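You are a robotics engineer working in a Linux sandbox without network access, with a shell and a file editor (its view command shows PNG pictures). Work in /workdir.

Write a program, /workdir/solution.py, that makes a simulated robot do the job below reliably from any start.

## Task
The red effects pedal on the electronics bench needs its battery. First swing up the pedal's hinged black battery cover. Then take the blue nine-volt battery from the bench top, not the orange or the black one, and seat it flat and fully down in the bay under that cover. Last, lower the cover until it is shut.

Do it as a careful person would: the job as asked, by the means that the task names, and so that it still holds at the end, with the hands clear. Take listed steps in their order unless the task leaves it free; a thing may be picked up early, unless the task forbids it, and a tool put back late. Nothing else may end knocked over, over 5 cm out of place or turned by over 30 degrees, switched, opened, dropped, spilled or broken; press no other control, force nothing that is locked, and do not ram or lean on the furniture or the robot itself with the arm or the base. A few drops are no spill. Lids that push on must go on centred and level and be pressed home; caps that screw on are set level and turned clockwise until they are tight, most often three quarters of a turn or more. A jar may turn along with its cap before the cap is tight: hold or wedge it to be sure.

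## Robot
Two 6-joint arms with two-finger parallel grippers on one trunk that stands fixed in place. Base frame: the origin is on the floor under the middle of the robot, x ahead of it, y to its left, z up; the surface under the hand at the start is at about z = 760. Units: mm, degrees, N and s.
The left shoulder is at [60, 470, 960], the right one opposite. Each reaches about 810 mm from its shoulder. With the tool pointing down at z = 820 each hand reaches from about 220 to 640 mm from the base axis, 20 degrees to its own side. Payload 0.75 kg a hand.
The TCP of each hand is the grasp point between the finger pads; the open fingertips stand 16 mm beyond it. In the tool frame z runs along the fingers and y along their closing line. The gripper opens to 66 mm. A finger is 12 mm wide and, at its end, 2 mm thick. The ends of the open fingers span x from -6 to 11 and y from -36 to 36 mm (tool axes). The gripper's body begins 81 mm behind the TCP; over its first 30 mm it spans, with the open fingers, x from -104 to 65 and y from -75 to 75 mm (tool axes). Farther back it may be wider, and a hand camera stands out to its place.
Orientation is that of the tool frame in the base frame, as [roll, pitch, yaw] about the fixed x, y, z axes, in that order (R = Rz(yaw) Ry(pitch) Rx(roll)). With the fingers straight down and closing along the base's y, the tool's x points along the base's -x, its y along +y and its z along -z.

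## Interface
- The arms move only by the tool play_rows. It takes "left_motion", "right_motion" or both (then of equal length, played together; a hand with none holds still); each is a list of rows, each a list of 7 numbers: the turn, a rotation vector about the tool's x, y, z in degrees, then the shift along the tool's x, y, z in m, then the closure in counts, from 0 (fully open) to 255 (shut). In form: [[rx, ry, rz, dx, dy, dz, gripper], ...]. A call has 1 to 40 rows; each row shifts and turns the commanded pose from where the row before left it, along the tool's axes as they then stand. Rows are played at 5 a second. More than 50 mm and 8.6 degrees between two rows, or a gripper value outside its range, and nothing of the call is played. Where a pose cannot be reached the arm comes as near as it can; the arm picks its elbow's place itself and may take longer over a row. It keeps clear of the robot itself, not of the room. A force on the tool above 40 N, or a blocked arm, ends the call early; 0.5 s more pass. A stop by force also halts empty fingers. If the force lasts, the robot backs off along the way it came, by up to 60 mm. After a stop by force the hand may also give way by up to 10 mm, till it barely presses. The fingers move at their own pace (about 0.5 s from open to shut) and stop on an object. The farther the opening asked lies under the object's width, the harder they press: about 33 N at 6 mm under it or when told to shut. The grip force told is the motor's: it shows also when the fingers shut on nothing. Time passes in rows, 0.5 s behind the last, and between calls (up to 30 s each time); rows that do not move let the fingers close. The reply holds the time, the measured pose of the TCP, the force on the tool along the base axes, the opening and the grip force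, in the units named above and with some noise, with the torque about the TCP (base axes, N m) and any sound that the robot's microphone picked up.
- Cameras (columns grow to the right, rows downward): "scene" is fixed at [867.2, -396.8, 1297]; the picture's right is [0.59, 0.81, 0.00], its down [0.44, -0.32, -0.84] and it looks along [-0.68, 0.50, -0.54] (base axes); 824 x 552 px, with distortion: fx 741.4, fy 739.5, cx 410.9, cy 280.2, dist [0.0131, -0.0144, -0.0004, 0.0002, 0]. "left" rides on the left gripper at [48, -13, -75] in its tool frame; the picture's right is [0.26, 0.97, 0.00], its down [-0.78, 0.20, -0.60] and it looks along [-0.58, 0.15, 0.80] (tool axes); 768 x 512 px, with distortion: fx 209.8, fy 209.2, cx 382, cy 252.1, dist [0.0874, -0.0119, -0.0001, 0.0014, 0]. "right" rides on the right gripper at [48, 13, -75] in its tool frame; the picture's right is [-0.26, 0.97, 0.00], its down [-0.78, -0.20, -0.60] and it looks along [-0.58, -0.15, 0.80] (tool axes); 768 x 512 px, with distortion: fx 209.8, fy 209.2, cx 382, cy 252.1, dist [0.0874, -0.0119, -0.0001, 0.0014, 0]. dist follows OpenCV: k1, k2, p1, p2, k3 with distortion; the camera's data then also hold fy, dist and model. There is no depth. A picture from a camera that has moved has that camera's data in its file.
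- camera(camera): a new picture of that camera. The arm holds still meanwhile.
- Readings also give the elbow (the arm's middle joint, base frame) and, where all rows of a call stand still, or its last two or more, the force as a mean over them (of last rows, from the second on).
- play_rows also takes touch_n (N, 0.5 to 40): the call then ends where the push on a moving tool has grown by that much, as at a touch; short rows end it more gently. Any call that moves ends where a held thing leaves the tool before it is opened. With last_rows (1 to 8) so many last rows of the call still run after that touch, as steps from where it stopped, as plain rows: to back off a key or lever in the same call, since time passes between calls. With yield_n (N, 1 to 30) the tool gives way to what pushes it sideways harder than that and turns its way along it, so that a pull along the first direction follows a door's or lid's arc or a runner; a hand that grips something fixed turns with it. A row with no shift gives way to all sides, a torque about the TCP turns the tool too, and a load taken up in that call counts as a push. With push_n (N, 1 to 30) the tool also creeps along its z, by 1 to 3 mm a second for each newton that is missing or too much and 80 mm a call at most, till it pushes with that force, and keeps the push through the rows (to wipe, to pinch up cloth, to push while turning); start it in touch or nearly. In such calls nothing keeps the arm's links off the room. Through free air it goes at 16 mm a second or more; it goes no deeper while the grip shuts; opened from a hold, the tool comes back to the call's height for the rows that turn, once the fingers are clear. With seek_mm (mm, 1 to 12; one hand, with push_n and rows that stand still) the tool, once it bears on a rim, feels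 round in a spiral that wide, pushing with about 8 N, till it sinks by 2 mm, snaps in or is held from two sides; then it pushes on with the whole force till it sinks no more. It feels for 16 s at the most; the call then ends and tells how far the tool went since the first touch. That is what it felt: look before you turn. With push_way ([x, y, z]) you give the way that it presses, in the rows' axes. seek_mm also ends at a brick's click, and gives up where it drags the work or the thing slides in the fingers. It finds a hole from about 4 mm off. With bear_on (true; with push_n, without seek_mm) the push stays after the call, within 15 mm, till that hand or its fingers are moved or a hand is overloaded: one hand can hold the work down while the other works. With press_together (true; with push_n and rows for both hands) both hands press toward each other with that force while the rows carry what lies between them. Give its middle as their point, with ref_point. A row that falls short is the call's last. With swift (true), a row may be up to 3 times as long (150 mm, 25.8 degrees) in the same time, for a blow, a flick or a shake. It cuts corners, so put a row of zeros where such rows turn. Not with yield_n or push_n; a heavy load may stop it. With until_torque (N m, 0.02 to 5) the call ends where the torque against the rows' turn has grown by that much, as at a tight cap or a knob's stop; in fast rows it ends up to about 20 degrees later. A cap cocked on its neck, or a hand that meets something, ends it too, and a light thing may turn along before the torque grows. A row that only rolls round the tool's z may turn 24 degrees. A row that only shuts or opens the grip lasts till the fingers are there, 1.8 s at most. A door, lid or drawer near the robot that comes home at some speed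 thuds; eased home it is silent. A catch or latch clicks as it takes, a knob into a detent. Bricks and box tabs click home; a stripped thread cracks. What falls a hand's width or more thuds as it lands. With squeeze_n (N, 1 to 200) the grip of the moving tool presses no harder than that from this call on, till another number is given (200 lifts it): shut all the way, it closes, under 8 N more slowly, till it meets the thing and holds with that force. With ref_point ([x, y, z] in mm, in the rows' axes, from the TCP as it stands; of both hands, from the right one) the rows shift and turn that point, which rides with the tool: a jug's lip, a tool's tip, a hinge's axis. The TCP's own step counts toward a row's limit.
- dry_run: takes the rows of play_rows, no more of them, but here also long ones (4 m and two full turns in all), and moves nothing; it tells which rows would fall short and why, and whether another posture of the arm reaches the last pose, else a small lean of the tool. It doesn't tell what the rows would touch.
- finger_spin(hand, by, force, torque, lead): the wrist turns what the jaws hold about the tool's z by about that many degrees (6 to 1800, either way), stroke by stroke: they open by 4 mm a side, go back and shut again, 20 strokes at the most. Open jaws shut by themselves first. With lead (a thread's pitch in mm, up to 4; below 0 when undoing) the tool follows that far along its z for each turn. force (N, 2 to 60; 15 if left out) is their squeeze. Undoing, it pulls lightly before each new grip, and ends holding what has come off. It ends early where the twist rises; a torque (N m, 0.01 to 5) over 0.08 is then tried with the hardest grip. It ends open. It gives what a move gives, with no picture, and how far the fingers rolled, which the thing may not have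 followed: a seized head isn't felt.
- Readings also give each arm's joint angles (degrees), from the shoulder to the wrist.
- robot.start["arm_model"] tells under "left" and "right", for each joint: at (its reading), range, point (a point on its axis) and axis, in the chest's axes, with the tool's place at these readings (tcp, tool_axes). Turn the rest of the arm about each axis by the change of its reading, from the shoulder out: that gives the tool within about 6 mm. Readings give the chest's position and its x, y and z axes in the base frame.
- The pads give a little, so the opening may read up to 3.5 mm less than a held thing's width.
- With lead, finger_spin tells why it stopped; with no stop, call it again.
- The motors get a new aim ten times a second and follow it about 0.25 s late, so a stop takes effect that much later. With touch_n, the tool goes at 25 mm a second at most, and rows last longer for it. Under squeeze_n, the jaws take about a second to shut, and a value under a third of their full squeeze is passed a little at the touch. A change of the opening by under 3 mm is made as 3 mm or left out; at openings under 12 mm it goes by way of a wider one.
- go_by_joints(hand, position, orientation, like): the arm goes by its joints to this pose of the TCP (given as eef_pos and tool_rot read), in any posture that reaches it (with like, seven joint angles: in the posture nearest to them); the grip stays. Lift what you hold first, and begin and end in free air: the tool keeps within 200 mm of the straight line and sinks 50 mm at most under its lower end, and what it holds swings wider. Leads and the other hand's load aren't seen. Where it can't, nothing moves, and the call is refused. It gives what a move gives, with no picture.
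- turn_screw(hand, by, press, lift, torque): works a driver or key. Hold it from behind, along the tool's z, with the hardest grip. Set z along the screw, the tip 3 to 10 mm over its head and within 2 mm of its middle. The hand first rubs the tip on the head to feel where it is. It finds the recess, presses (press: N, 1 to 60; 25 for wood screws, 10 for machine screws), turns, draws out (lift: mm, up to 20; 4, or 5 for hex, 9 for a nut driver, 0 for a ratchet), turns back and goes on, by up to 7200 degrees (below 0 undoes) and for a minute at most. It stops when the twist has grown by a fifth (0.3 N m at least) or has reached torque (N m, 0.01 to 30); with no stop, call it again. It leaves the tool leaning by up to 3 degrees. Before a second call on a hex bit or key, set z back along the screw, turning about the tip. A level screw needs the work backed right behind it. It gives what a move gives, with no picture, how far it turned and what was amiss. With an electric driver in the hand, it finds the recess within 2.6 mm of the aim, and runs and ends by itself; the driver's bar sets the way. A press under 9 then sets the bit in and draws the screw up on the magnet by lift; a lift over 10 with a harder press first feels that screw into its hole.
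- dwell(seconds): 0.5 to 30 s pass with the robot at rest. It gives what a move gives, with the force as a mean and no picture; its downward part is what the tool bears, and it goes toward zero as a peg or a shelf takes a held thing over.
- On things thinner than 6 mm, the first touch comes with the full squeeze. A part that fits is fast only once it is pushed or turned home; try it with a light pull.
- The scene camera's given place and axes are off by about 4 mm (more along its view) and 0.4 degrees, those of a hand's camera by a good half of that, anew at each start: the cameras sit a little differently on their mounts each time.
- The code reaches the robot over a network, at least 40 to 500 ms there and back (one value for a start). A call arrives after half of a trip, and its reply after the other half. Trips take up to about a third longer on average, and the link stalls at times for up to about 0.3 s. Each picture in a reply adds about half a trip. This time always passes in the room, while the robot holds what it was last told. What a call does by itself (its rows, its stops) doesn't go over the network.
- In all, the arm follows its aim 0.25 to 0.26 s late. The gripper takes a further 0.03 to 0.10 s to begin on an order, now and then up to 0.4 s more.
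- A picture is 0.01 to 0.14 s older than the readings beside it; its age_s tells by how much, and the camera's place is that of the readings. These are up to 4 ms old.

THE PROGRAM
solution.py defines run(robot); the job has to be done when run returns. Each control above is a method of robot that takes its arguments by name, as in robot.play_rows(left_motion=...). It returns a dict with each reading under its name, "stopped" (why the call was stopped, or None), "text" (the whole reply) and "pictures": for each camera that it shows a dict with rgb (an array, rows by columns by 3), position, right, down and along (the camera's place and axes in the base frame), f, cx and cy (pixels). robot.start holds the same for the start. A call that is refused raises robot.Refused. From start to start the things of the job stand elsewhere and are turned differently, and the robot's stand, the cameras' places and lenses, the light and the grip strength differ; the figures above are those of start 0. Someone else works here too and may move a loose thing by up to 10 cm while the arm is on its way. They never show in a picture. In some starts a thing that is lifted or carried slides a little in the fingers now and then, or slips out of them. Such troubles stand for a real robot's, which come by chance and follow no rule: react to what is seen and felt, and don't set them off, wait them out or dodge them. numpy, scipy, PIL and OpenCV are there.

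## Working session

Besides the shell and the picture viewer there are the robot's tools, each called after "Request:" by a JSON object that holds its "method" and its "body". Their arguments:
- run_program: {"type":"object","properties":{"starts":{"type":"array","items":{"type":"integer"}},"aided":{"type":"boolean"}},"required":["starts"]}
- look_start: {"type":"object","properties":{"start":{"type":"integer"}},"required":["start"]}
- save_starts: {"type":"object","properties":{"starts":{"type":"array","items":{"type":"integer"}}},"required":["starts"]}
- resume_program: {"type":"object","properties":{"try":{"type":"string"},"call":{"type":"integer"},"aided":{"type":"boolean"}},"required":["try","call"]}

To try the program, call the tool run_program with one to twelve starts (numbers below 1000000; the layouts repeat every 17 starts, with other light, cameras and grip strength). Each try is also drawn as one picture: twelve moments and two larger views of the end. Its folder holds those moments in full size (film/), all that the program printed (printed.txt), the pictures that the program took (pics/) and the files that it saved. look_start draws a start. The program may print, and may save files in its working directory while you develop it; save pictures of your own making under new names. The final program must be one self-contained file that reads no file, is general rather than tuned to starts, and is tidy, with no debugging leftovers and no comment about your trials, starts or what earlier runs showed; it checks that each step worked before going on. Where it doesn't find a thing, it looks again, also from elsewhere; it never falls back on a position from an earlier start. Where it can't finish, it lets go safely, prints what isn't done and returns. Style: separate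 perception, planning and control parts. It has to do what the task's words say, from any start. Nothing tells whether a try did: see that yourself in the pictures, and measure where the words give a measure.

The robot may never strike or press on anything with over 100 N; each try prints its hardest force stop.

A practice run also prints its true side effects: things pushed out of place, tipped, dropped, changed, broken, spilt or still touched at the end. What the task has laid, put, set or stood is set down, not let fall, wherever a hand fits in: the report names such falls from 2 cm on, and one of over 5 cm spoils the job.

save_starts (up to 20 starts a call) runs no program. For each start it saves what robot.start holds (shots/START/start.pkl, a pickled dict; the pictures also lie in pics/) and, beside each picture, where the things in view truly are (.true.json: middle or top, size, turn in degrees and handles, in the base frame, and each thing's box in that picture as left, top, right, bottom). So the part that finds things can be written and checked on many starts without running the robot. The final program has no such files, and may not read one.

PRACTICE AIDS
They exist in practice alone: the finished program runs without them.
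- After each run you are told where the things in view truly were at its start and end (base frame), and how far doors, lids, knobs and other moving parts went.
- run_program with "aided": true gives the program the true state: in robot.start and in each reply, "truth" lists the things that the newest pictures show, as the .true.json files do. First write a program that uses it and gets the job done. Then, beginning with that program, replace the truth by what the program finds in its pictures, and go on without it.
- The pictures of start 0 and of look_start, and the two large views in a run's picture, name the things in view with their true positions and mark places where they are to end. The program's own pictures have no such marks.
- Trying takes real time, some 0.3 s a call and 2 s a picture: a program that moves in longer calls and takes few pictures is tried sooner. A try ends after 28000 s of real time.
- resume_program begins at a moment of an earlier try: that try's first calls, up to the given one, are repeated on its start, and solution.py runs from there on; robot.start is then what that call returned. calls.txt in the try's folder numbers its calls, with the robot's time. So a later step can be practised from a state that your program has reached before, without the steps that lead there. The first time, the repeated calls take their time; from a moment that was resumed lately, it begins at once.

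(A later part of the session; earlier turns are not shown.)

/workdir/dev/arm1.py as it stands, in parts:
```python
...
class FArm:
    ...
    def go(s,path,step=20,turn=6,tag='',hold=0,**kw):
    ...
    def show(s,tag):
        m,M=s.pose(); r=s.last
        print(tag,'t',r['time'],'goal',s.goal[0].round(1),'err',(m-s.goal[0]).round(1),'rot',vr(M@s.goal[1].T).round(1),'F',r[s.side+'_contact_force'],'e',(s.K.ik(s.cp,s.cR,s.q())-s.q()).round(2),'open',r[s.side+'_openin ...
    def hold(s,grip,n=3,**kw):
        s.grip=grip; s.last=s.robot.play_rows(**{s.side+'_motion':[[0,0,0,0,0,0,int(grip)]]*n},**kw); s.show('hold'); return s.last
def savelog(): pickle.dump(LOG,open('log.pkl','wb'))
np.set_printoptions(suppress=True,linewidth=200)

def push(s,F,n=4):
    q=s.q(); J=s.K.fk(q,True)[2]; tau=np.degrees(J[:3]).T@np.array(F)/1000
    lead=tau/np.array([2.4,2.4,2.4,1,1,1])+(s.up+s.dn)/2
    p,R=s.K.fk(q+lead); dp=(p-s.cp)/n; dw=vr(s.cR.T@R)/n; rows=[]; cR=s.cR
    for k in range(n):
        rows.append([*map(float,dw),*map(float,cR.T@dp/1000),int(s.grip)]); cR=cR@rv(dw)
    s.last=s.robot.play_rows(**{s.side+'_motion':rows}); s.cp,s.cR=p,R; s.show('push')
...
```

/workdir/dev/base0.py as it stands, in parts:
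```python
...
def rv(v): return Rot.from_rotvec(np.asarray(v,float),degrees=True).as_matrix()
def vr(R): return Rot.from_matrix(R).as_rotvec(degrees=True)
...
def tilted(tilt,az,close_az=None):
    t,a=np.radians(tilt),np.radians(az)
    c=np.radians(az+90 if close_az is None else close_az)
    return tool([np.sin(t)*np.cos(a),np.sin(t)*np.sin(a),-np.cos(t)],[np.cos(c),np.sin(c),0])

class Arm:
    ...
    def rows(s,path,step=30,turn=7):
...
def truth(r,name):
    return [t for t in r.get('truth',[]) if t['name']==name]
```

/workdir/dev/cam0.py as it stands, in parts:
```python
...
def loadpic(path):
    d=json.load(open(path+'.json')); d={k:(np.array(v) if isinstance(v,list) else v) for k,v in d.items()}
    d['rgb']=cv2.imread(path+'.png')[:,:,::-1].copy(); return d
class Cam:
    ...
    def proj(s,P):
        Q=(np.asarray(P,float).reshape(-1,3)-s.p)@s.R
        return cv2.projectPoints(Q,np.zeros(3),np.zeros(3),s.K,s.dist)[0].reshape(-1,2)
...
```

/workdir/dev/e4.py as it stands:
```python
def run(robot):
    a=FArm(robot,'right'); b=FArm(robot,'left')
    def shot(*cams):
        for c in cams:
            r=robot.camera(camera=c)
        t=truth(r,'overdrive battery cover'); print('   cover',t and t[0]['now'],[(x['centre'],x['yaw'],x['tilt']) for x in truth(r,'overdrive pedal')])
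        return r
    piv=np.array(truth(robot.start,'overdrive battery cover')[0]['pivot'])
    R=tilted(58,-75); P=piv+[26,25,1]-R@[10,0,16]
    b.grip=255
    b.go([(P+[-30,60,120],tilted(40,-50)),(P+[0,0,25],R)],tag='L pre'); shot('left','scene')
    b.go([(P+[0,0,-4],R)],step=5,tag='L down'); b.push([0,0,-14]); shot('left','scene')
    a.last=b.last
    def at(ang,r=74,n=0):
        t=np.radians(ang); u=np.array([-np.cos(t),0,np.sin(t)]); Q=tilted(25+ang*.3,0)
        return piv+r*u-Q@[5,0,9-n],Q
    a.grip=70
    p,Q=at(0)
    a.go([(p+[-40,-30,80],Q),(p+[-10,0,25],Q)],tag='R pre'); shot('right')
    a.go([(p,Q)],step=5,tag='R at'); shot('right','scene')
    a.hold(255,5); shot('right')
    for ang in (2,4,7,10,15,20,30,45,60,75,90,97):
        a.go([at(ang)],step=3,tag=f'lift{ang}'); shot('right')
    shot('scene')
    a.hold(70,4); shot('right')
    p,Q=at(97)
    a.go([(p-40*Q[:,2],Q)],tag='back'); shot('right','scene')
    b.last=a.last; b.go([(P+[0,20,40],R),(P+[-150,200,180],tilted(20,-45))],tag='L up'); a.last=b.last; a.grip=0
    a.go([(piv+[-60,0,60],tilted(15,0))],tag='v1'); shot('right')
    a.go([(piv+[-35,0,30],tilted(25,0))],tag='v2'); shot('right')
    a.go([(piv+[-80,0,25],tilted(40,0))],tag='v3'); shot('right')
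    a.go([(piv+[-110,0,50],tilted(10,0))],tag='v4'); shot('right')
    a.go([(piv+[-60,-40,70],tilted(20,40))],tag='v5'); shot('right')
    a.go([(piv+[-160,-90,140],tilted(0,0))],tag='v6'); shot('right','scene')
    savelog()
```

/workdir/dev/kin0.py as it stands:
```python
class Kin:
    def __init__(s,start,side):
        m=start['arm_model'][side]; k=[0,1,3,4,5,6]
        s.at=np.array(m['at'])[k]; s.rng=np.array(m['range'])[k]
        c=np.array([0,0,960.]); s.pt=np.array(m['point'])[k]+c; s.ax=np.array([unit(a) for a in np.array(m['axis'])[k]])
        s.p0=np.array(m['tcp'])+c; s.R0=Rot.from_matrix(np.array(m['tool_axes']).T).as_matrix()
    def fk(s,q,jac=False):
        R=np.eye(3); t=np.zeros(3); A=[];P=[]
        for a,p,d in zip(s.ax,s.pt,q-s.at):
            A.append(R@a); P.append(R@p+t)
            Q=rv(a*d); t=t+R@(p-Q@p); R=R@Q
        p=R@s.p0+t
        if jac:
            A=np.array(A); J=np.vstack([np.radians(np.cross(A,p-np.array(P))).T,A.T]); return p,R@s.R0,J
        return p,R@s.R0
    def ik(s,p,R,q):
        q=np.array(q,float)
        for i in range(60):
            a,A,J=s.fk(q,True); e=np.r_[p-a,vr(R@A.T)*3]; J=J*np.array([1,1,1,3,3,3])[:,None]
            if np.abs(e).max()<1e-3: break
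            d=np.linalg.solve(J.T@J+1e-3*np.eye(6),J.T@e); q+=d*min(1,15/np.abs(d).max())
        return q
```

```bash
cd /workdir/runs/005_start10; cut -c1-260 printed.txt; ls pics | grep png | tr '\n' ' '
```

```text
L pre t 4.0 goal [581.9 -17.  846. ] err [-1.  -0.8 -1.7] rot [0.2 0.2 0. ] F [-21.5, 12.3, 5.3] e [-0.3   0.59 -0.44  0.83  0.44 -0.9 ] open 0.0   
   cover -0.0 [([570.0, -50.0, 782.0], -90.0, 0)]
L down t 6.3 goal [581.9 -17.  817. ] err [ 1.  -1.3  1.3] rot [-0.3  0.1  0.1] F [-19.3, 12.4, 8.4] e [-0.2   0.35  0.37  0.64 -0.58 -1.1 ] open 0.0   
push t 7.8 goal [581.9 -17.  817. ] err [ 0.2 -1.5  0.8] rot [-0.9  1.2  0.5] F [6.4, -4.7, 21.7] e [ 0.03  3.51  2.32 -2.12  0.12 -0.55] open 0.0   
   cover -0.0 [([570.0, -50.0, 782.0], -90.0, 0)]
R pre t 11.4 goal [474.7 -50.  838.3] err [-0.8 -0.1 -1.5] rot [-0.1  0.3  0.2] F [-12.2, -16.3, 0.8] e [-0.16  0.6  -0.48  0.07  0.25 -0.28] open 47.9   
   cover -0.0 [([570.0, -50.0, 782.0], -90.0, 0)]
R at t 13.5 goal [484.7 -50.  813.3] err [-0.2  1.8  5.1] rot [-0.  -0.3 -0.2] F [-17.8, -16.9, 10.6] e [-0.41  0.93  0.06 -0.39 -1.06  0.33] open 48.3   
   cover -0.0 [([570.0, -50.0, 782.0], -90.0, 0)]
hold t 15.7 goal [484.7 -50.  813.3] err [0.8 3.3 5. ] rot [ 0.4 -0.7  0.2] F [-9.8, -9.7, 9.3] e [-0.41  0.94 -0.09 -0.17 -0.32  0.32] open 29.4   
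   cover -0.0 [([572.0, -49.0, 782.0], -90.0, 0)]
lift2 t 17.0 goal [484.7 -50.  815.9] err [0.4 3.1 2.6] rot [ 0.5 -0.4  0.3] F [15.9, 24.3, -3.3] e [-0.39 -1.7   0.82 -0.54  0.04  0.55] open 29.4   
   cover -0.0 [([572.0, -49.0, 782.0], -90.0, 0)]
lift4 t 18.2 goal [484.7 -50.  818.4] err [-0.2  0.7  0.4] rot [-0.1 -0.4  0.6] F [11.3, 12.9, -8.1] e [-0.41 -1.7   0.31 -0.14  0.78  0.67] open 29.4   
   cover 0.0 [([571.0, -51.0, 782.0], -90.0, 0)]
lift7 t 19.5 goal [484.9 -50.  822.3] err [-1.1 -0.6 -3.4] rot [-0.7 -0.1  0.4] F [19.1, 25.3, -9.3] e [-0.19 -2.14  0.47 -0.04  0.39  0.64] open 29.4   
   cover 0.0 [([571.0, -52.0, 782.0], -89.0, 0)]
lift10 t 20.9 goal [485.3 -50.  826.1] err [-1.7 -0.7 -7.1] rot [-0.5  0.3  0.5] F [18.3, 23.6, -9.0] e [-0.2  -2.37  0.28 -0.48  0.08  0.84] open 29.4   
   cover 0.0 [([571.0, -52.0, 782.0], -89.0, 0)]
lift15 t 22.8 goal [486.4 -50.  832.4] err [ -4.1  -1.  -11.9] rot [-1.   0.7  0.4] F [19.4, 25.3, -12.4] e [-0.11 -2.8   0.23 -0.5   0.31  0.57] open 29.4   
   cover 0.1 [([571.0, -52.0, 782.0], -89.0, 0)]
lift20 t 25.0 goal [488.1 -50.  838.6] err [ -5.9  -1.2 -17.6] rot [-0.9  1.2 -0.5] F [13.4, 20.8, -13.1] e [-0.47 -3.36  0.26 -0.75 -0.21 -0.34] open 29.4   
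   cover 0.1 [([571.0, -52.0, 782.0], -89.0, 0)]
lift30 t 26.2 goal [493.  -50.  850.3] err [ -5.2  -1.2 -14.5] rot [-0.1  2.9 -0.4] F [-5.7, -8.6, -0.5] e [-0.12 -3.01  1.   -3.72 -0.74  2.24] open 0.0 stopped in row 1 (right hand): the held thing left the tool; the commanded pose is now the measured one ['
STOP stopped in row 1 (right hand): the held thing left the tool; the commanded pose is now the measured one
   cover -0.0 [([571.0, -52.0, 782.0], -89.0, 0)]
lift45 t 29.5 goal [504.  -50.  865.5] err [-0.9 -2.1 -0.9] rot [-0.  -0.2 -0.3] F [8.7, 10.6, -6.1] e [ 0.14 -1.55 -0.19  0.02 -0.08 -0.33] open 0.0   
   cover -0.0 [([571.0, -52.0, 782.0], -89.0, 0)]
lift60 t 31.7 goal [518.5 -50.  877.1] err [ 0.6 -0.2  2.3] rot [ 0.4 -0.3 -0.4] F [-10.9, -13.6, 3.0] e [-0.16  0.9  -0.5  -0.31 -0.37 -0.02] open 0.0   
   cover -0.0 [([571.0, -52.0, 782.0], -89.0, 0)]
lift75 t 33.7 goal [535.6 -50.  884.2] err [1.1 0.4 3.7] rot [ 0.5 -0.5 -0.4] F [-7.8, -7.6, 3.8] e [-0.19  0.87 -0.3  -0.17 -0.43 -0.18] open 0.0   
   cover -0.0 [([571.0, -52.0, 782.0], -89.0, 0)]
lift90 t 35.8 goal [554.  -50.  886.5] err [0.6 0.4 3.2] rot [ 0.2 -0.3 -0.3] F [-12.7, -15.1, 3.0] e [-0.22  0.8  -0.15 -0.49 -0.65  0.38] open 0.0   
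   cover -0.0 [([571.0, -52.0, 782.0], -89.0, 0)]
lift97 t 37.2 goal [562.7 -50.  885.8] err [0.8 1.1 4. ] rot [ 0.7 -0.5 -0.2] F [-6.8, -7.4, 4.0] e [-0.21  0.9  -0.3  -0.2  -0.3  -0.18] open 0.0   
   cover -0.0 [([571.0, -52.0, 782.0], -89.0, 0)]
   cover -0.0 [([571.0, -52.0, 782.0], -89.0, 0)]
hold t 39.9 goal [562.7 -50.  885.8] err [1.  0.9 3.7] rot [ 0.8 -0.3 -0.1] F [-3.5, -4.9, -1.7] e [-0.12  0.93 -0.32 -0.51 -0.15  0.1 ] open 47.9   
   cover -0.0 [([571.0, -52.0, 782.0], -89.0, 0)]
back t 41.1 goal [530.3 -50.  909.2] err [-1.  -1.4  1.2] rot [ 0.1 -0.5 -0.1] F [13.4, 16.0, -4.6] e [ 0.08 -1.44 -0.17  0.4   0.42 -0.57] open 47.9   
   cover -0.0 [([571.0, -52.0, 782.0], -89.0, 0)]
L up t 45.8 goal [ 431.9  183.  1001. ] err [-4.4  6.8 43.1] rot [-5.3 -4.2  1.3] F [14.2, -7.5, 1.6] e [ 1.18  4.5  -1.12 -2.46  2.28  0.7 ] open 0.0   
v1 t 47.9 goal [498. -50. 863.] err [-1.4  0.6  2.6] rot [ 0.3 -0.1  0.5] F [-19.3, -18.8, -1.0] e [-0.24  1.39 -1.28  0.43  0.85 -0.26] open 66.1   
   cover -0.0 [([571.0, -52.0, 782.0], -89.0, 0)]
v2 t 49.3 goal [523. -50. 833.] err [-0.9 -1.5  0.9] rot [-0.3  0.2 -0.3] F [1.8, 2.6, 5.5] e [ 0.16  0.87  0.55 -0.56 -0.85  0.41] open 66.1   
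   cover -0.0 [([571.0, -52.0, 782.0], -89.0, 0)]
v3 t 50.7 goal [478. -50. 828.] err [-0.5 -0.8  1.5] rot [ 0.2 -0.3 -0.3] F [11.3, 16.7, -6.0] e [ 0.09 -1.55  0.23 -0.08 -0.37 -0.19] open 66.1   
   cover -0.0 [([571.0, -52.0, 782.0], -89.0, 0)]
v4 t 52.8 goal [448. -50. 853.] err [-1.   0.7  2.8] rot [ 0.2 -0.1  0.4] F [-14.2, -17.1, 0.2] e [-0.26  1.13 -0.73  0.51  0.46 -0.24] open 66.1   
   cover -0.0 [([571.0, -52.0, 782.0], -89.0, 0)]
v5 t 55.0 goal [498. -90. 873.] err [-1.8 -0.5  0.9] rot [0.4 0.2 0.1] F [17.3, 14.7, -3.5] e [-0.1  -1.39 -0.03  0.05 -0.02 -0.19] open 66.1   
   cover -0.0 [([571.0, -52.0, 782.0], -89.0, 0)]
v6 t 57.5 goal [ 398. -140.  943.] err [-2.3 -0.8  3.4] rot [ 0.3  0.2 -0.4] F [12.8, 11.5, -2.3] e [ 0.19 -1.21  0.29  0.24  0.14  0.3 ] open 66.1   
   cover -0.0 [([571.0, -52.0, 782.0], -89.0, 0)]
000_left.png 000_right.png 000_scene.png 002_left.png 003_scene.png 006_left.png 007_scene.png 009_right.png 012_right.png 013_scene.png 015_right.png 017_right.png 019_right.png 022_right.png 024_right.png 026_right.png 029_right.png 031_right.png 033_right.png 036_right.png 038_right.png 040_right.png 043_right.png 044_scene.png 046_right.png 048_right.png 049_scene.png 053_right.png 055_right.png 057_right.png 059_right.png 062_right.png 064_right.png 065_scene.png 
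```

```bash
cd /workdir/dev; cat > mont.py <<'EOF'
import sys,cv2,numpy as np
# mont.py run cols zoom gamma name:x0,y0,x1,y1 ...
run,cols,z,g=sys.argv[1],int(sys.argv[2]),float(sys.argv[3]),float(sys.argv[4]); o=[]; box=None
for a in sys.argv[5:]:
    n,_,b=a.partition(':')
    if b: box=list(map(int,b.split(',')))
    im=cv2.imread(f'/workdir/runs/{run}/pics/{n}.png')
    if box: im=im[box[1]:box[3],box[0]:box[2]]
    im=cv2.resize((255*(im/255)**g).astype(np.uint8),None,fx=z,fy=z,interpolation=cv2.INTER_CUBIC if z>1 else cv2.INTER_AREA)
    cv2.putText(im,n,(4,14),0,.5,(0,255,255),1); o.append(im)
h=max(i.shape[0] for i in o); w=max(i.shape[1] for i in o)
o=[cv2.copyMakeBorder(i,0,h-i.shape[0],0,w-i.shape[1],0) for i in o]
while len(o)%cols: o.append(o[0]*0)
cv2.imwrite('/workdir/m1.png',np.vstack([np.hstack(o[i:i+cols]) for i in range(0,len(o),cols)]))
EOF
python3 mont.py 005_start10 3 1.6 .65 007_scene:110,270,470,540 013_scene 006_left:200,60,560,330 012_right 015_right 029_right
```

```text
(no output)
```

View /workdir/m1.png

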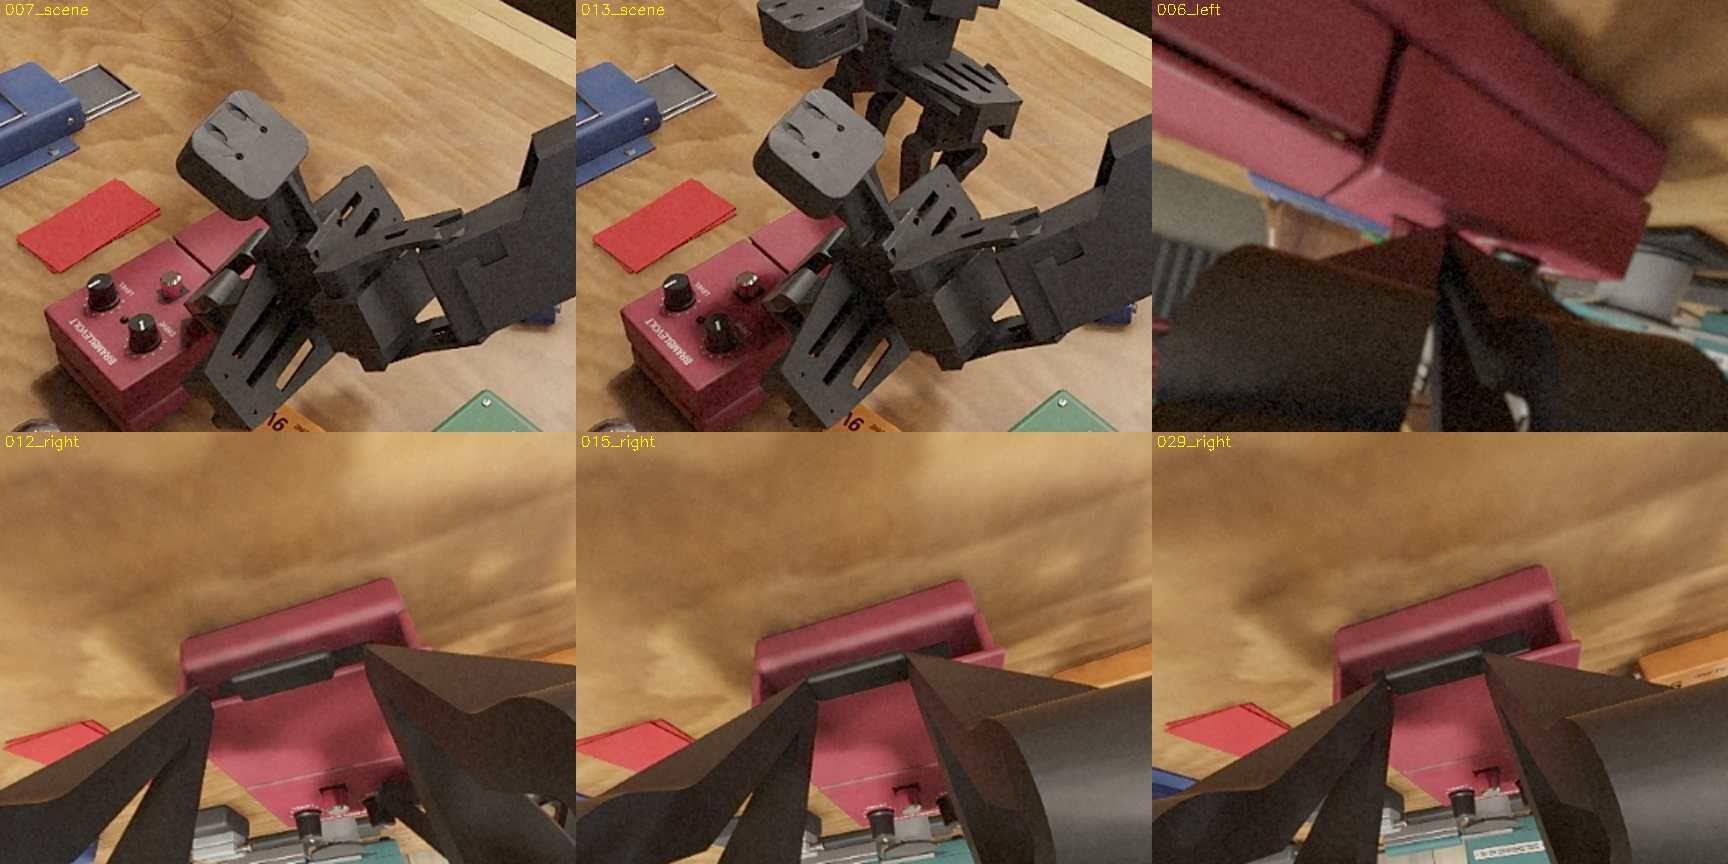

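```bash
cd /workdir/dev && python3 - <<'EOF'
s=open('e4.py').read()
s=s.replace("b.push([0,0,-14]); shot('left','scene')","b.push([0,0,-22]); shot('left')").replace("tag='L pre'); shot('left','scene')","tag='L pre')")
s=s.replace("piv+[26,25,1]","piv+[26,20,1]")
i=s.index("    def at("); j=s.index("    shot('scene')")
s=s[:i]+'''    def at(ang,r=72,n=0):
        t=np.radians(ang); u=np.array([-np.cos(t),0,np.sin(t)]); nn=np.array([np.sin(t),0,np.cos(t)]); Q=tilted(45+ang*.15,0)
        return piv+r*u-3*nn-Q@[-1.5,0,8],Q
    a.grip=70; a.up[1]=.9; a.dn[1]=-1.55
    p,Q=at(0)
    a.go([(p+[-40,-30,80],Q),(p+[-20,0,0],Q)],tag='R pre'); shot('right')
    a.go([(p,Q)],step=4,tag='R at'); shot('right')
    a.hold(255,5); shot('right')
    for k in range(14):
        d=np.array([1.0,1.0,6]) if k else np.array([1,1,25])
        q=a.q(); J=a.K.fk(q,True)[2]; tau=np.degrees(J[:3]).T@np.array([0,0,2. if k else 8.])/1000
        np_,nR=a.K.fk(a.K.ik(a.cp,a.cR,q)+tau/[2.4,2.4,2.4,1,1,1])
        dp=(np_-a.cp)/3; dw=vr(a.cR.T@nR)/3; rows=[]
        for i in range(3): rows.append([*map(float,dw),*map(float,a.cR.T@dp/1000),255]); a.cR=a.cR@rv(dw)
        a.cp=np_; a.last=robot.play_rows(right_motion=rows); a.show(f'pull{k}'); print(a.last['left_contact_force'],a.last['left_eef_pos'])
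        t=truth(shot('right'),'overdrive battery cover')[0]['now']
        if t>3 or a.last['stopped']: break
    a.up[1]=.9
    for ang in (max(t,10),max(t,20),max(t,30)):
        a.go([at(ang)],step=3,tag=f'lift{ang}'); shot('right')
    a.hold(70,4); shot('right')
    for ang in (45,60,75,90,97):
        a.go([at(ang,70,0)],step=3,tag=f'lift{ang}'); shot('right')
'''+s[j:]
s=s.replace("b.go([(P+[0,20,40],R)","b.go([(P+[0,20,40],R)").replace("    savelog()\n","").replace("def run(robot):","def run(robot):\n    try: job(robot)\n    finally: savelog()\ndef job(robot):")
open('e5.py','w').write(s)
EOF
cat base0.py kin0.py arm1.py e5.py > ../solution.py
```

```text
(no output)
```

Request:
{"method": "run_program", "body": {"starts": [10], "aided": true}}

```text
start 10: the program ran to its end; ended at 57 s after 52 calls; force stops 0; side effects: none; picture: runs/006_start10/film.png
truly, at the start (base frame, mm): overdrive battery cover middle [521.0, -50.0, 802.0], turned to -0.0 degrees (shut 0.0, open 100.0); nine-volt battery middle [419.0, 75.0, 768.0], turned 129.0 degrees; overdrive battery bay top [527.0, -50.0, 778.0], turned -90.0 degrees; battery tester load button middle [514.0, 160.0, 792.0], slid to -0.0 (shut 0.0, open 3.0); battery tester middle [550.0, 160.0, 779.0], turned -90.0 degrees; second red patch lead plug middle [510.0, 293.0, 766.0], turned -179.0 degrees; nine-volt battery middle [585.0, 60.0, 768.0], turned -82.0 degrees; second blue patch lead plug middle [580.0, 283.0, 766.0], turned -179.0 degrees; pick punch lever middle [555.0, -320.0, 903.0], turned to -0.0 degrees (shut 0.0, open 50.0); overdrive footswitch middle [584.0, -50.0, 810.0], slid to -0.0 (shut 0.0, open 3.0); overdrive drive knob middle [616.0, -28.0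, 813.0], turned to 67.5 degrees (shut 0.0, open 270.0); celluloid strip middle [570.0, -185.0, 762.0], turned -84.0 degrees; overdrive pedal middle [570.0, -50.0, 782.0], turned -90.0 degrees; celluloid strip middle [570.0, -185.0, 761.0], turned -90.0 degrees; overdrive level knob middle [616.0, -72.0, 813.0], turned to 135.0 degrees (shut 0.0, open 270.0); vacuum tube middle [706.0, 140.0, 821.0], turned -90.0 degrees
truly, at the end (base frame, mm): overdrive battery cover middle [562.0, -51.0, 840.0], turned to 98.8 degrees (shut 0.0, open 100.0); nine-volt battery middle [419.0, 75.0, 768.0], turned 129.0 degrees; overdrive battery bay top [527.0, -52.0, 778.0], turned -89.0 degrees; battery tester load button middle [514.0, 160.0, 792.0], slid to -0.0 (shut 0.0, open 3.0); pick punch lever middle [555.0, -320.0, 903.0], turned to -0.0 degrees (shut 0.0, open 50.0); overdrive footswitch middle [584.0, -51.0, 810.0], slid to -0.0 (shut 0.0, open 3.0); celluloid strip middle [570.0, -185.0, 762.0], turned -84.0 degrees; celluloid strip middle [570.0, -185.0, 761.0], turned -90.0 degrees; overdrive pedal middle [570.0, -51.0, 782.0], turned -89.0 degrees; overdrive level knob middle [616.0, -72.0, 813.0], turned to 135.0 degrees (shut 0.0, open 270.0); battery tester middle [550.0, 160.0, 779.0], turned -90.0 degrees; overdrive drive knob middle [616.0, -28.0, 813.0], turned to 67.5 degrees (shut 0.0, open 270.0); nine-volt battery middle [585.0, 60.0, 768.0], turned -82.0 degrees; vacuum tube middle [706.0, 140.0, 821.0], turned -90.0 degrees; wired jack plug middle [710.0, -194.0, 796.0], turned -90.0 degrees; plug soldering jig middle [710.0, -200.0, 780.0], turned -90.0 degrees
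truly, parts that move: overdrive battery cover turns from 0 (shut) to 100 (open) degrees: -0 at the start, -0 to 100 on the way, 98.8 at the end; battery tester load button slides from 0 (shut) to 3 (open) mm: -0 at the start, -0 to -0 on the way, -0 at the end; pick punch lever turns from 0 (shut) to 50 (open) degrees: -0 at the start, -0 to -0 on the way, -0 at the end; overdrive footswitch slides from 0 (shut) to 3 (open) mm: -0 at the start, -0 to -0 on the way, -0 at the end; overdrive drive knob turns from 0 (shut) to 270 (open) degrees: 67.5 at the start, 67.5 to 67.5 on the way, 67.5 at the end; overdrive level knob turns from 0 (shut) to 270 (open) degrees: 135 at the start, 135 to 135 on the way, 135 at the end
6 -0.64  0.41  0.34] open 47.6   
   cover 66.5 [([570.0, -51.0, 782.0], -89.0, 0)]
lift75 t 32.4 goal [529.5 -50.  873. ] err [-0.1 -0.6 -2.7] rot [-0.9  0.1  0.3] F [-10.7, -14.6, 4.1] e [-0.18  0.58 -0.33 -0.67  0.18  0.26] open 47.6   
   cover 81.6 [([570.0, -51.0, 782.0], -89.0, 0)]
lift90 t 34.7 goal [547.4 -50.  875.9] err [-1.8  2.9 -3.4] rot [-0.   0.1  0.2] F [-13.7, -14.1, 4.0] e [-0.46  0.41 -0.16 -0.58 -0.35  0.41] open 47.6   
   cover 96.6 [([570.0, -51.0, 782.0], -89.0, 0)]
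lift97 t 36.3 goal [555.9 -50.  875.6] err [-5.9  8.5 -2.5] rot [0.1 0.1 1.2] F [-12.2, -6.4, 6.3] e [-0.98  0.59 -0.33 -0.4   0.06  0.42] open 47.6   
   cover 100.0 [([570.0, -51.0, 782.0], -89.0, 0)]
   cover 100.0 [([570.0, -51.0, 782.0], -89.0, 0)]
hold t 38.2 goal [555.9 -50.  875.6] err [-5.9  8.9 -2.6] rot [0.1 0.1 1.2] F [-12.7, -7.1, 5.4] e [-1.01  0.51 -0.21 -0.46  0.02  0.48] open 47.6   
   cover 100.0 [([570.0, -51.0, 782.0], -89.0, 0)]
back t 39.6 goal [521.7 -50.  897.9] err [-1.8 -1.4 -6.5] rot [ 0.2  0.6 -0.8] F [11.8, 16.1, -7.0] e [ 0.08 -2.01  0.56  0.04  0.05 -0.03] open 47.6   
   cover 99.9 [([570.0, -51.0, 782.0], -89.0, 0)]
L up t 44.6 goal [ 431.9  178.  1001. ] err [-5.6  5.7 11.5] rot [-1.1 -1.5  0.6] F [9.8, -5.6, -2.4] e [ 0.22  1.07 -1.48 -0.37  1.41  0.02] open 0.0   
v1 t 46.8 goal [498. -50. 863.] err [-1.9  0.4 -4.3] rot [-0.2  0.6  0.6] F [-18.3, -19.0, -0.8] e [-0.19  0.58 -0.56  0.17  0.36  0.11] open 65.5   
   cover 98.8 [([570.0, -51.0, 782.0], -89.0, 0)]
v2 t 48.1 goal [523. -50. 833.] err [-1.2 -1.3 -5.5] rot [-0.5  0.7 -0.3] F [2.7, 2.3, 5.6] e [ 0.19  0.21  1.12 -0.85 -1.02  0.68] open 65.5   
   cover 98.8 [([570.0, -51.0, 782.0], -89.0, 0)]
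v3 t 49.5 goal [478. -50. 828.] err [-1.4 -1.  -5.3] rot [-0.2  0.4 -0.3] F [11.5, 16.9, -7.2] e [ 0.12 -2.02  0.61 -0.75 -0.42  0.32] open 65.5   
   cover 98.8 [([570.0, -51.0, 782.0], -89.0, 0)]
v4 t 51.4 goal [448. -50. 853.] err [-1.4  0.9 -3.8] rot [-0.2  0.3  0.5] F [-13.9, -16.5, -0.9] e [-0.29  0.48 -0.37  0.45  0.39 -0.22] open 65.5   
   cover 98.8 [([570.0, -51.0, 782.0], -89.0, 0)]
v5 t 53.6 goal [498. -90. 873.] err [-2.7 -0.2 -5.5] rot [-0.2  0.8  0. ] F [17.0, 14.8, -2.5] e [-0.2  -1.92  0.36  0.12 -0.39 -0.42] open 65.5   
   cover 98.8 [([570.0, -51.0, 782.0], -89.0, 0)]
v6 t 56.0 goal [ 398. -140.  943.] err [-2.6  0.5 -2.2] rot [ 0.3  0.6 -0.4] F [13.5, 13.5, -1.1] e [ 0.18 -1.5   0.13 -0.05  0.6   0.35] open 65.5   
   cover 98.8 [([570.0, -51.0, 782.0], -89.0, 0)]
```

```bash
cd /workdir/runs/006_start10; cut -c1-260 printed.txt | head -48; ls pics | grep png | tr '\n' ' '
```

```text
L pre t 4.2 goal [581.9 -22.  846. ] err [-0.9 -0.3 -2. ] rot [ 0.5  0.2 -0.2] F [-21.8, 12.7, 5.3] e [-0.25  0.46 -0.06  1.49  0.06 -1.36] open 0.0   
L down t 6.2 goal [581.9 -22.  817. ] err [ 2.1 -0.3  1.4] rot [-0.  -0.   0.2] F [-19.1, 12.5, 8.5] e [-0.15  0.36  0.54  1.37 -0.52 -1.64] open 0.0   
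push t 7.6 goal [581.9 -22.  817. ] err [-0.6  0.4  0.8] rot [-0.8  1.2  0.6] F [24.7, -15.4, 24.5] e [ 0.05  6.49  2.35 -4.17  0.66  0.75] open 0.0  ['left hand out of reach, approached as far as the arm can: row 4 (row 4: joint 2 at its end (1 is at the shou
   cover -0.0 [([570.0, -50.0, 782.0], -90.0, 0)]
R pre t 11.3 goal [459.3 -50.  804.6] err [ 0.5  0.5 -2.1] rot [-0.1 -0.1 -0.1] F [-7.8, -11.1, 5.9] e [-0.15  0.48 -0.14 -0.39 -0.43  0.36] open 47.9   
   cover -0.0 [([570.0, -50.0, 782.0], -90.0, 0)]
R at t 13.1 goal [479.3 -50.  804.6] err [-1.4 -0.1 -4. ] rot [-0.2  0.4 -0.1] F [-9.9, -13.3, 5.6] e [-0.25  0.48 -0.29  0.2  -0.45 -0.45] open 47.9   
   cover -0.0 [([570.0, -50.0, 782.0], -90.0, 0)]
hold t 15.1 goal [479.3 -50.  804.6] err [-1.1  1.6 -3.9] rot [0.1 0.6 0.3] F [-3.5, -1.7, 4.7] e [-0.18  0.47 -0.13 -0.12  0.02  0.  ] open 27.6   
   cover -0.0 [([570.0, -51.0, 782.0], -89.0, 0)]
pull0 t 16.5 goal [479.3 -50.  804.6] err [-1.2  1.8 -3.6] rot [0.1 0.7 0.3] F [-14.8, -20.4, -6.7] e [-0.18 -1.45 -1.12 -1.12  0.12  0.24] open 27.6   
[13.6, -9.8, 28.3] [579.4, -21.4, 818.0]
   cover 0.2 [([570.0, -51.0, 782.0], -89.0, 0)]
pull1 t 18.0 goal [479.3 -50.  804.6] err [-0.2  3.9 -0.1] rot [ 0.4  0.3 -0. ] F [-10.3, -8.5, -5.1] e [-0.31 -1.94 -0.79 -1.28 -0.32  0.05] open 27.6   
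[12.3, -8.0, 29.8] [579.2, -21.2, 817.9]
   cover 3.2 [([571.0, -50.0, 782.0], -90.0, 0)]
lift10 t 19.9 goal [479.7 -50.  817. ] err [-1.1  1.5 -3.1] rot [-0.1 -0.1  0.7] F [16.2, 22.5, -11.9] e [-0.04 -1.84  0.46  0.05  0.84  0.3 ] open 27.6   
   cover 10.8 [([570.0, -51.0, 782.0], -89.0, 0)]
lift20 t 21.9 goal [482.4 -50.  829. ] err [-2.1  1.5 -6.6] rot [-0.3  0.3  0.7] F [11.6, 16.8, -12.1] e [-0.25 -2.16  0.16 -0.3   0.94  0.53] open 27.6   
   cover 17.9 [([570.0, -51.0, 782.0], -89.0, 0)]
lift30 t 24.1 goal [487.1 -50.  840.5] err [-1.9  1.8 -5.5] rot [-0.2  0.2  0.4] F [3.3, 8.4, -10.1] e [-0.39 -2.15 -0.38 -0.41  0.61  0.36] open 27.6   
   cover 29.0 [([570.0, -51.0, 782.0], -89.0, 0)]
hold t 26.0 goal [487.1 -50.  840.5] err [0.8 0.1 0.2] rot [-0.1 -0.4 -0.4] F [2.9, 4.9, -7.8] e [-0.26 -1.82 -0.09 -0.22 -0.17  0.18] open 47.6   
   cover 32.8 [([570.0, -51.0, 782.0], -89.0, 0)]
lift45 t 28.1 goal [499.2 -50.  854.2] err [ 0.7  1.5 -1. ] rot [-0.7  0.   0.7] F [1.9, 2.4, -7.1] e [-0.18 -1.91  0.07 -0.79 -0.11  0.63] open 47.6   
   cover 48.1 [([570.0, -51.0, 782.0], -89.0, 0)]
lift60 t 30.4 goal [513.  -50.  865.6] err [0.6 0.5 2.1] rot [ 0.5 -0.1 -0.2] F [-3.4, -3.0, -5.1] e [-0.14 -1.3  -0.36 -0.64  0.41  0.34] open 47.6   
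   cover 66.5 [([570.0, -51.0, 782.0], -89.0, 0)]
lift75 t 32.4 goal [529.5 -50.  873. ] err [-0.1 -0.6 -2.7] rot [-0.9  0.1  0.3] F [-10.7, -14.6, 4.1] e [-0.18  0.58 -0.33 -0.67  0.18  0.26] open 47.6   
   cover 81.6 [([570.0, -51.0, 782.0], -89.0, 0)]
lift90 t 34.7 goal [547.4 -50.  875.9] err [-1.8  2.9 -3.4] rot [-0.   0.1  0.2] F [-13.7, -14.1, 4.0] e [-0.46  0.41 -0.16 -0.58 -0.35  0.41] open 47.6   
   cover 96.6 [([570.0, -51.0, 782.0], -89.0, 0)]
lift97 t 36.3 goal [555.9 -50.  875.6] err [-5.9  8.5 -2.5] rot [0.1 0.1 1.2] F [-12.2, -6.4, 6.3] e [-0.98  0.59 -0.33 -0.4   0.06  0.42] open 47.6   
   cover 100.0 [([570.0, -51.0, 782.0], -89.0, 0)]
   cover 100.0 [([570.0, -51.0, 782.0], -89.0, 0)]
hold t 38.2 goal [555.9 -50.  875.6] err [-5.9  8.9 -2.6] rot [0.1 0.1 1.2] F [-12.7, -7.1, 5.4] e [-1.01  0.51 -0.21 -0.46  0.02  0.48] open 47.6   
   cover 100.0 [([570.0, -51.0, 782.0], -89.0, 0)]
back t 39.6 goal [521.7 -50.  897.9] err [-1.8 -1.4 -6.5] rot [ 0.2  0.6 -0.8] F [11.8, 16.1, -7.0] e [ 0.08 -2.01  0.56  0.04  0.05 -0.03] open 47.6   
   cover 99.9 [([570.0, -51.0, 782.0], -89.0, 0)]
L up t 44.6 goal [ 431.9  178.  1001. ] err [-5.6  5.7 11.5] rot [-1.1 -1.5  0.6] F [9.8, -5.6, -2.4] e [ 0.22  1.07 -1.48 -0.37  1.41  0.02] open 0.0   
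v1 t 46.8 goal [498. -50. 863.] err [-1.9  0.4 -4.3] rot [-0.2  0.6  0.6] F [-18.3, -19.0, -0.8] e [-0.19  0.58 -0.56  0.17  0.36  0.11] open 65.5   
   cover 98.8 [([570.0, -51.0, 782.0], -89.0, 0)]
v2 t 48.1 goal [523. -50. 833.] err [-1.2 -1.3 -5.5] rot [-0.5  0.7 -0.3] F [2.7, 2.3, 5.6] e [ 0.19  0.21  1.12 -0.85 -1.02  0.68] open 65.5   
   cover 98.8 [([570.0, -51.0, 782.0], -89.0, 0)]
v3 t 49.5 goal [478. -50. 828.] err [-1.4 -1.  -5.3] rot [-0.2  0.4 -0.3] F [11.5, 16.9, -7.2] e [ 0.12 -2.02  0.61 -0.75 -0.42  0.32] open 65.5   
   cover 98.8 [([570.0, -51.0, 782.0], -89.0, 0)]
v4 t 51.4 goal [448. -50. 853.] err [-1.4  0.9 -3.8] rot [-0.2  0.3  0.5] F [-13.9, -16.5, -0.9] e [-0.29  0.48 -0.37  0.45  0.39 -0.22] open 65.5   
   cover 98.8 [([570.0, -51.0, 782.0], -89.0, 0)]
000_left.png 000_right.png 000_scene.png 005_left.png 008_right.png 010_right.png 012_right.png 015_right.png 017_right.png 019_right.png 022_right.png 024_right.png 026_right.png 029_right.png 031_right.png 033_right.png 036_right.png 038_right.png 039_scene.png 041_right.png 043_right.png 044_scene.png 048_right.png 050_right.png 052_right.png 054_right.png 057_right.png 059_right.png 060_scene.png 
```

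```bash
cd /workdir/dev; python3 mont.py 006_start10 3 1.6 .6 060_scene:110,270,470,540 048_right:200,0,560,270 050_right 052_right:200,60,560,330 054_right 057_right
```

```text
(no output)
```

View /workdir/m1.png

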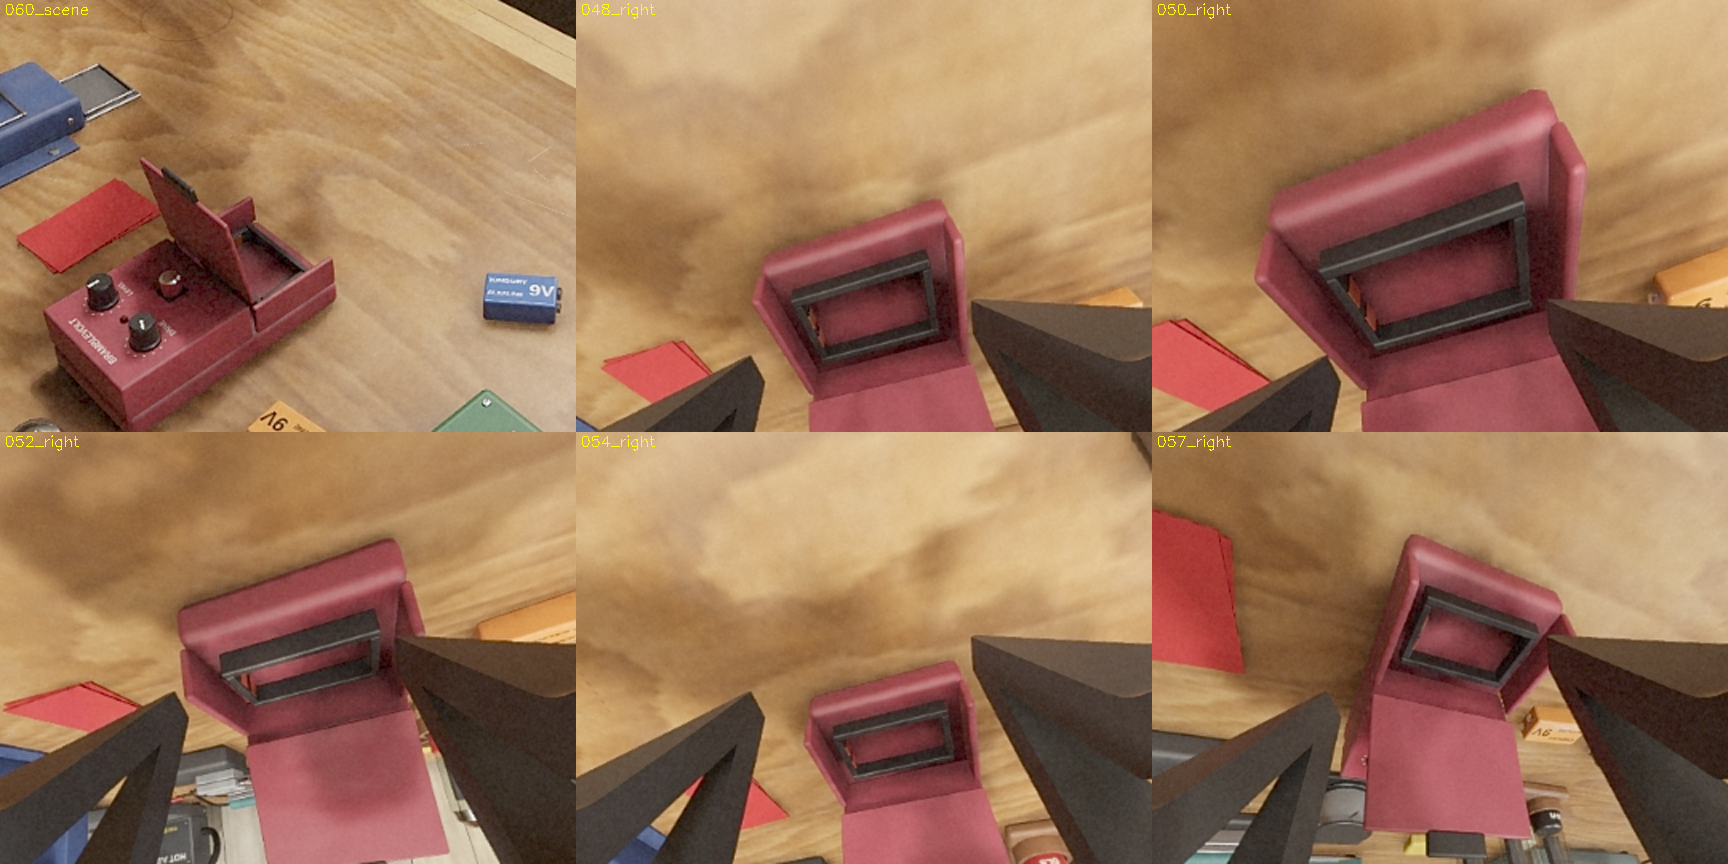

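```bash
cd /workdir/dev; cat > an8.py <<'EOF'
for f in ('base0','kin0','cam0'): exec(open(f+'.py').read())
o=[]
for s,z in ((2,804),(13,804),(8,804)):
    c=Cam(loadpic(f'../shots/{s}/pics/000_scene'))
    Y,X=np.meshgrid(np.arange(-60,60,.25),np.arange(-100,90,.25))
    uv=c.proj(np.c_[X.ravel()+570,Y.ravel()-50,np.full(X.size,z)]).reshape(*X.shape,2).astype(np.float32)
    im=cv2.remap(c.rgb[:,:,::-1],uv[...,0],uv[...,1],cv2.INTER_CUBIC)
    im[::40,::4]=(0,200,0); im[::4,::40]=(0,200,0); im[400,::2]=(255,255,0); im[::2,240]=(255,255,0)
    o.append(im)
im=cv2.imread('../runs/002_start10/pics/004_right.png')[20:150,490:620]; im=cv2.resize(im,(380,380),interpolation=cv2.INTER_CUBIC)
im2=cv2.imread('../runs/006_start10/pics/050_right.png')[130:230,290:390]; im2=cv2.resize((255*(im2/255)**.6).astype(np.uint8),(380,380),interpolation=cv2.INTER_CUBIC)
o.append(np.vstack([im,im2]))
cv2.imwrite('../m1.png',np.hstack(o))
EOF
python3 an8.py
```

```text
(no output)
```

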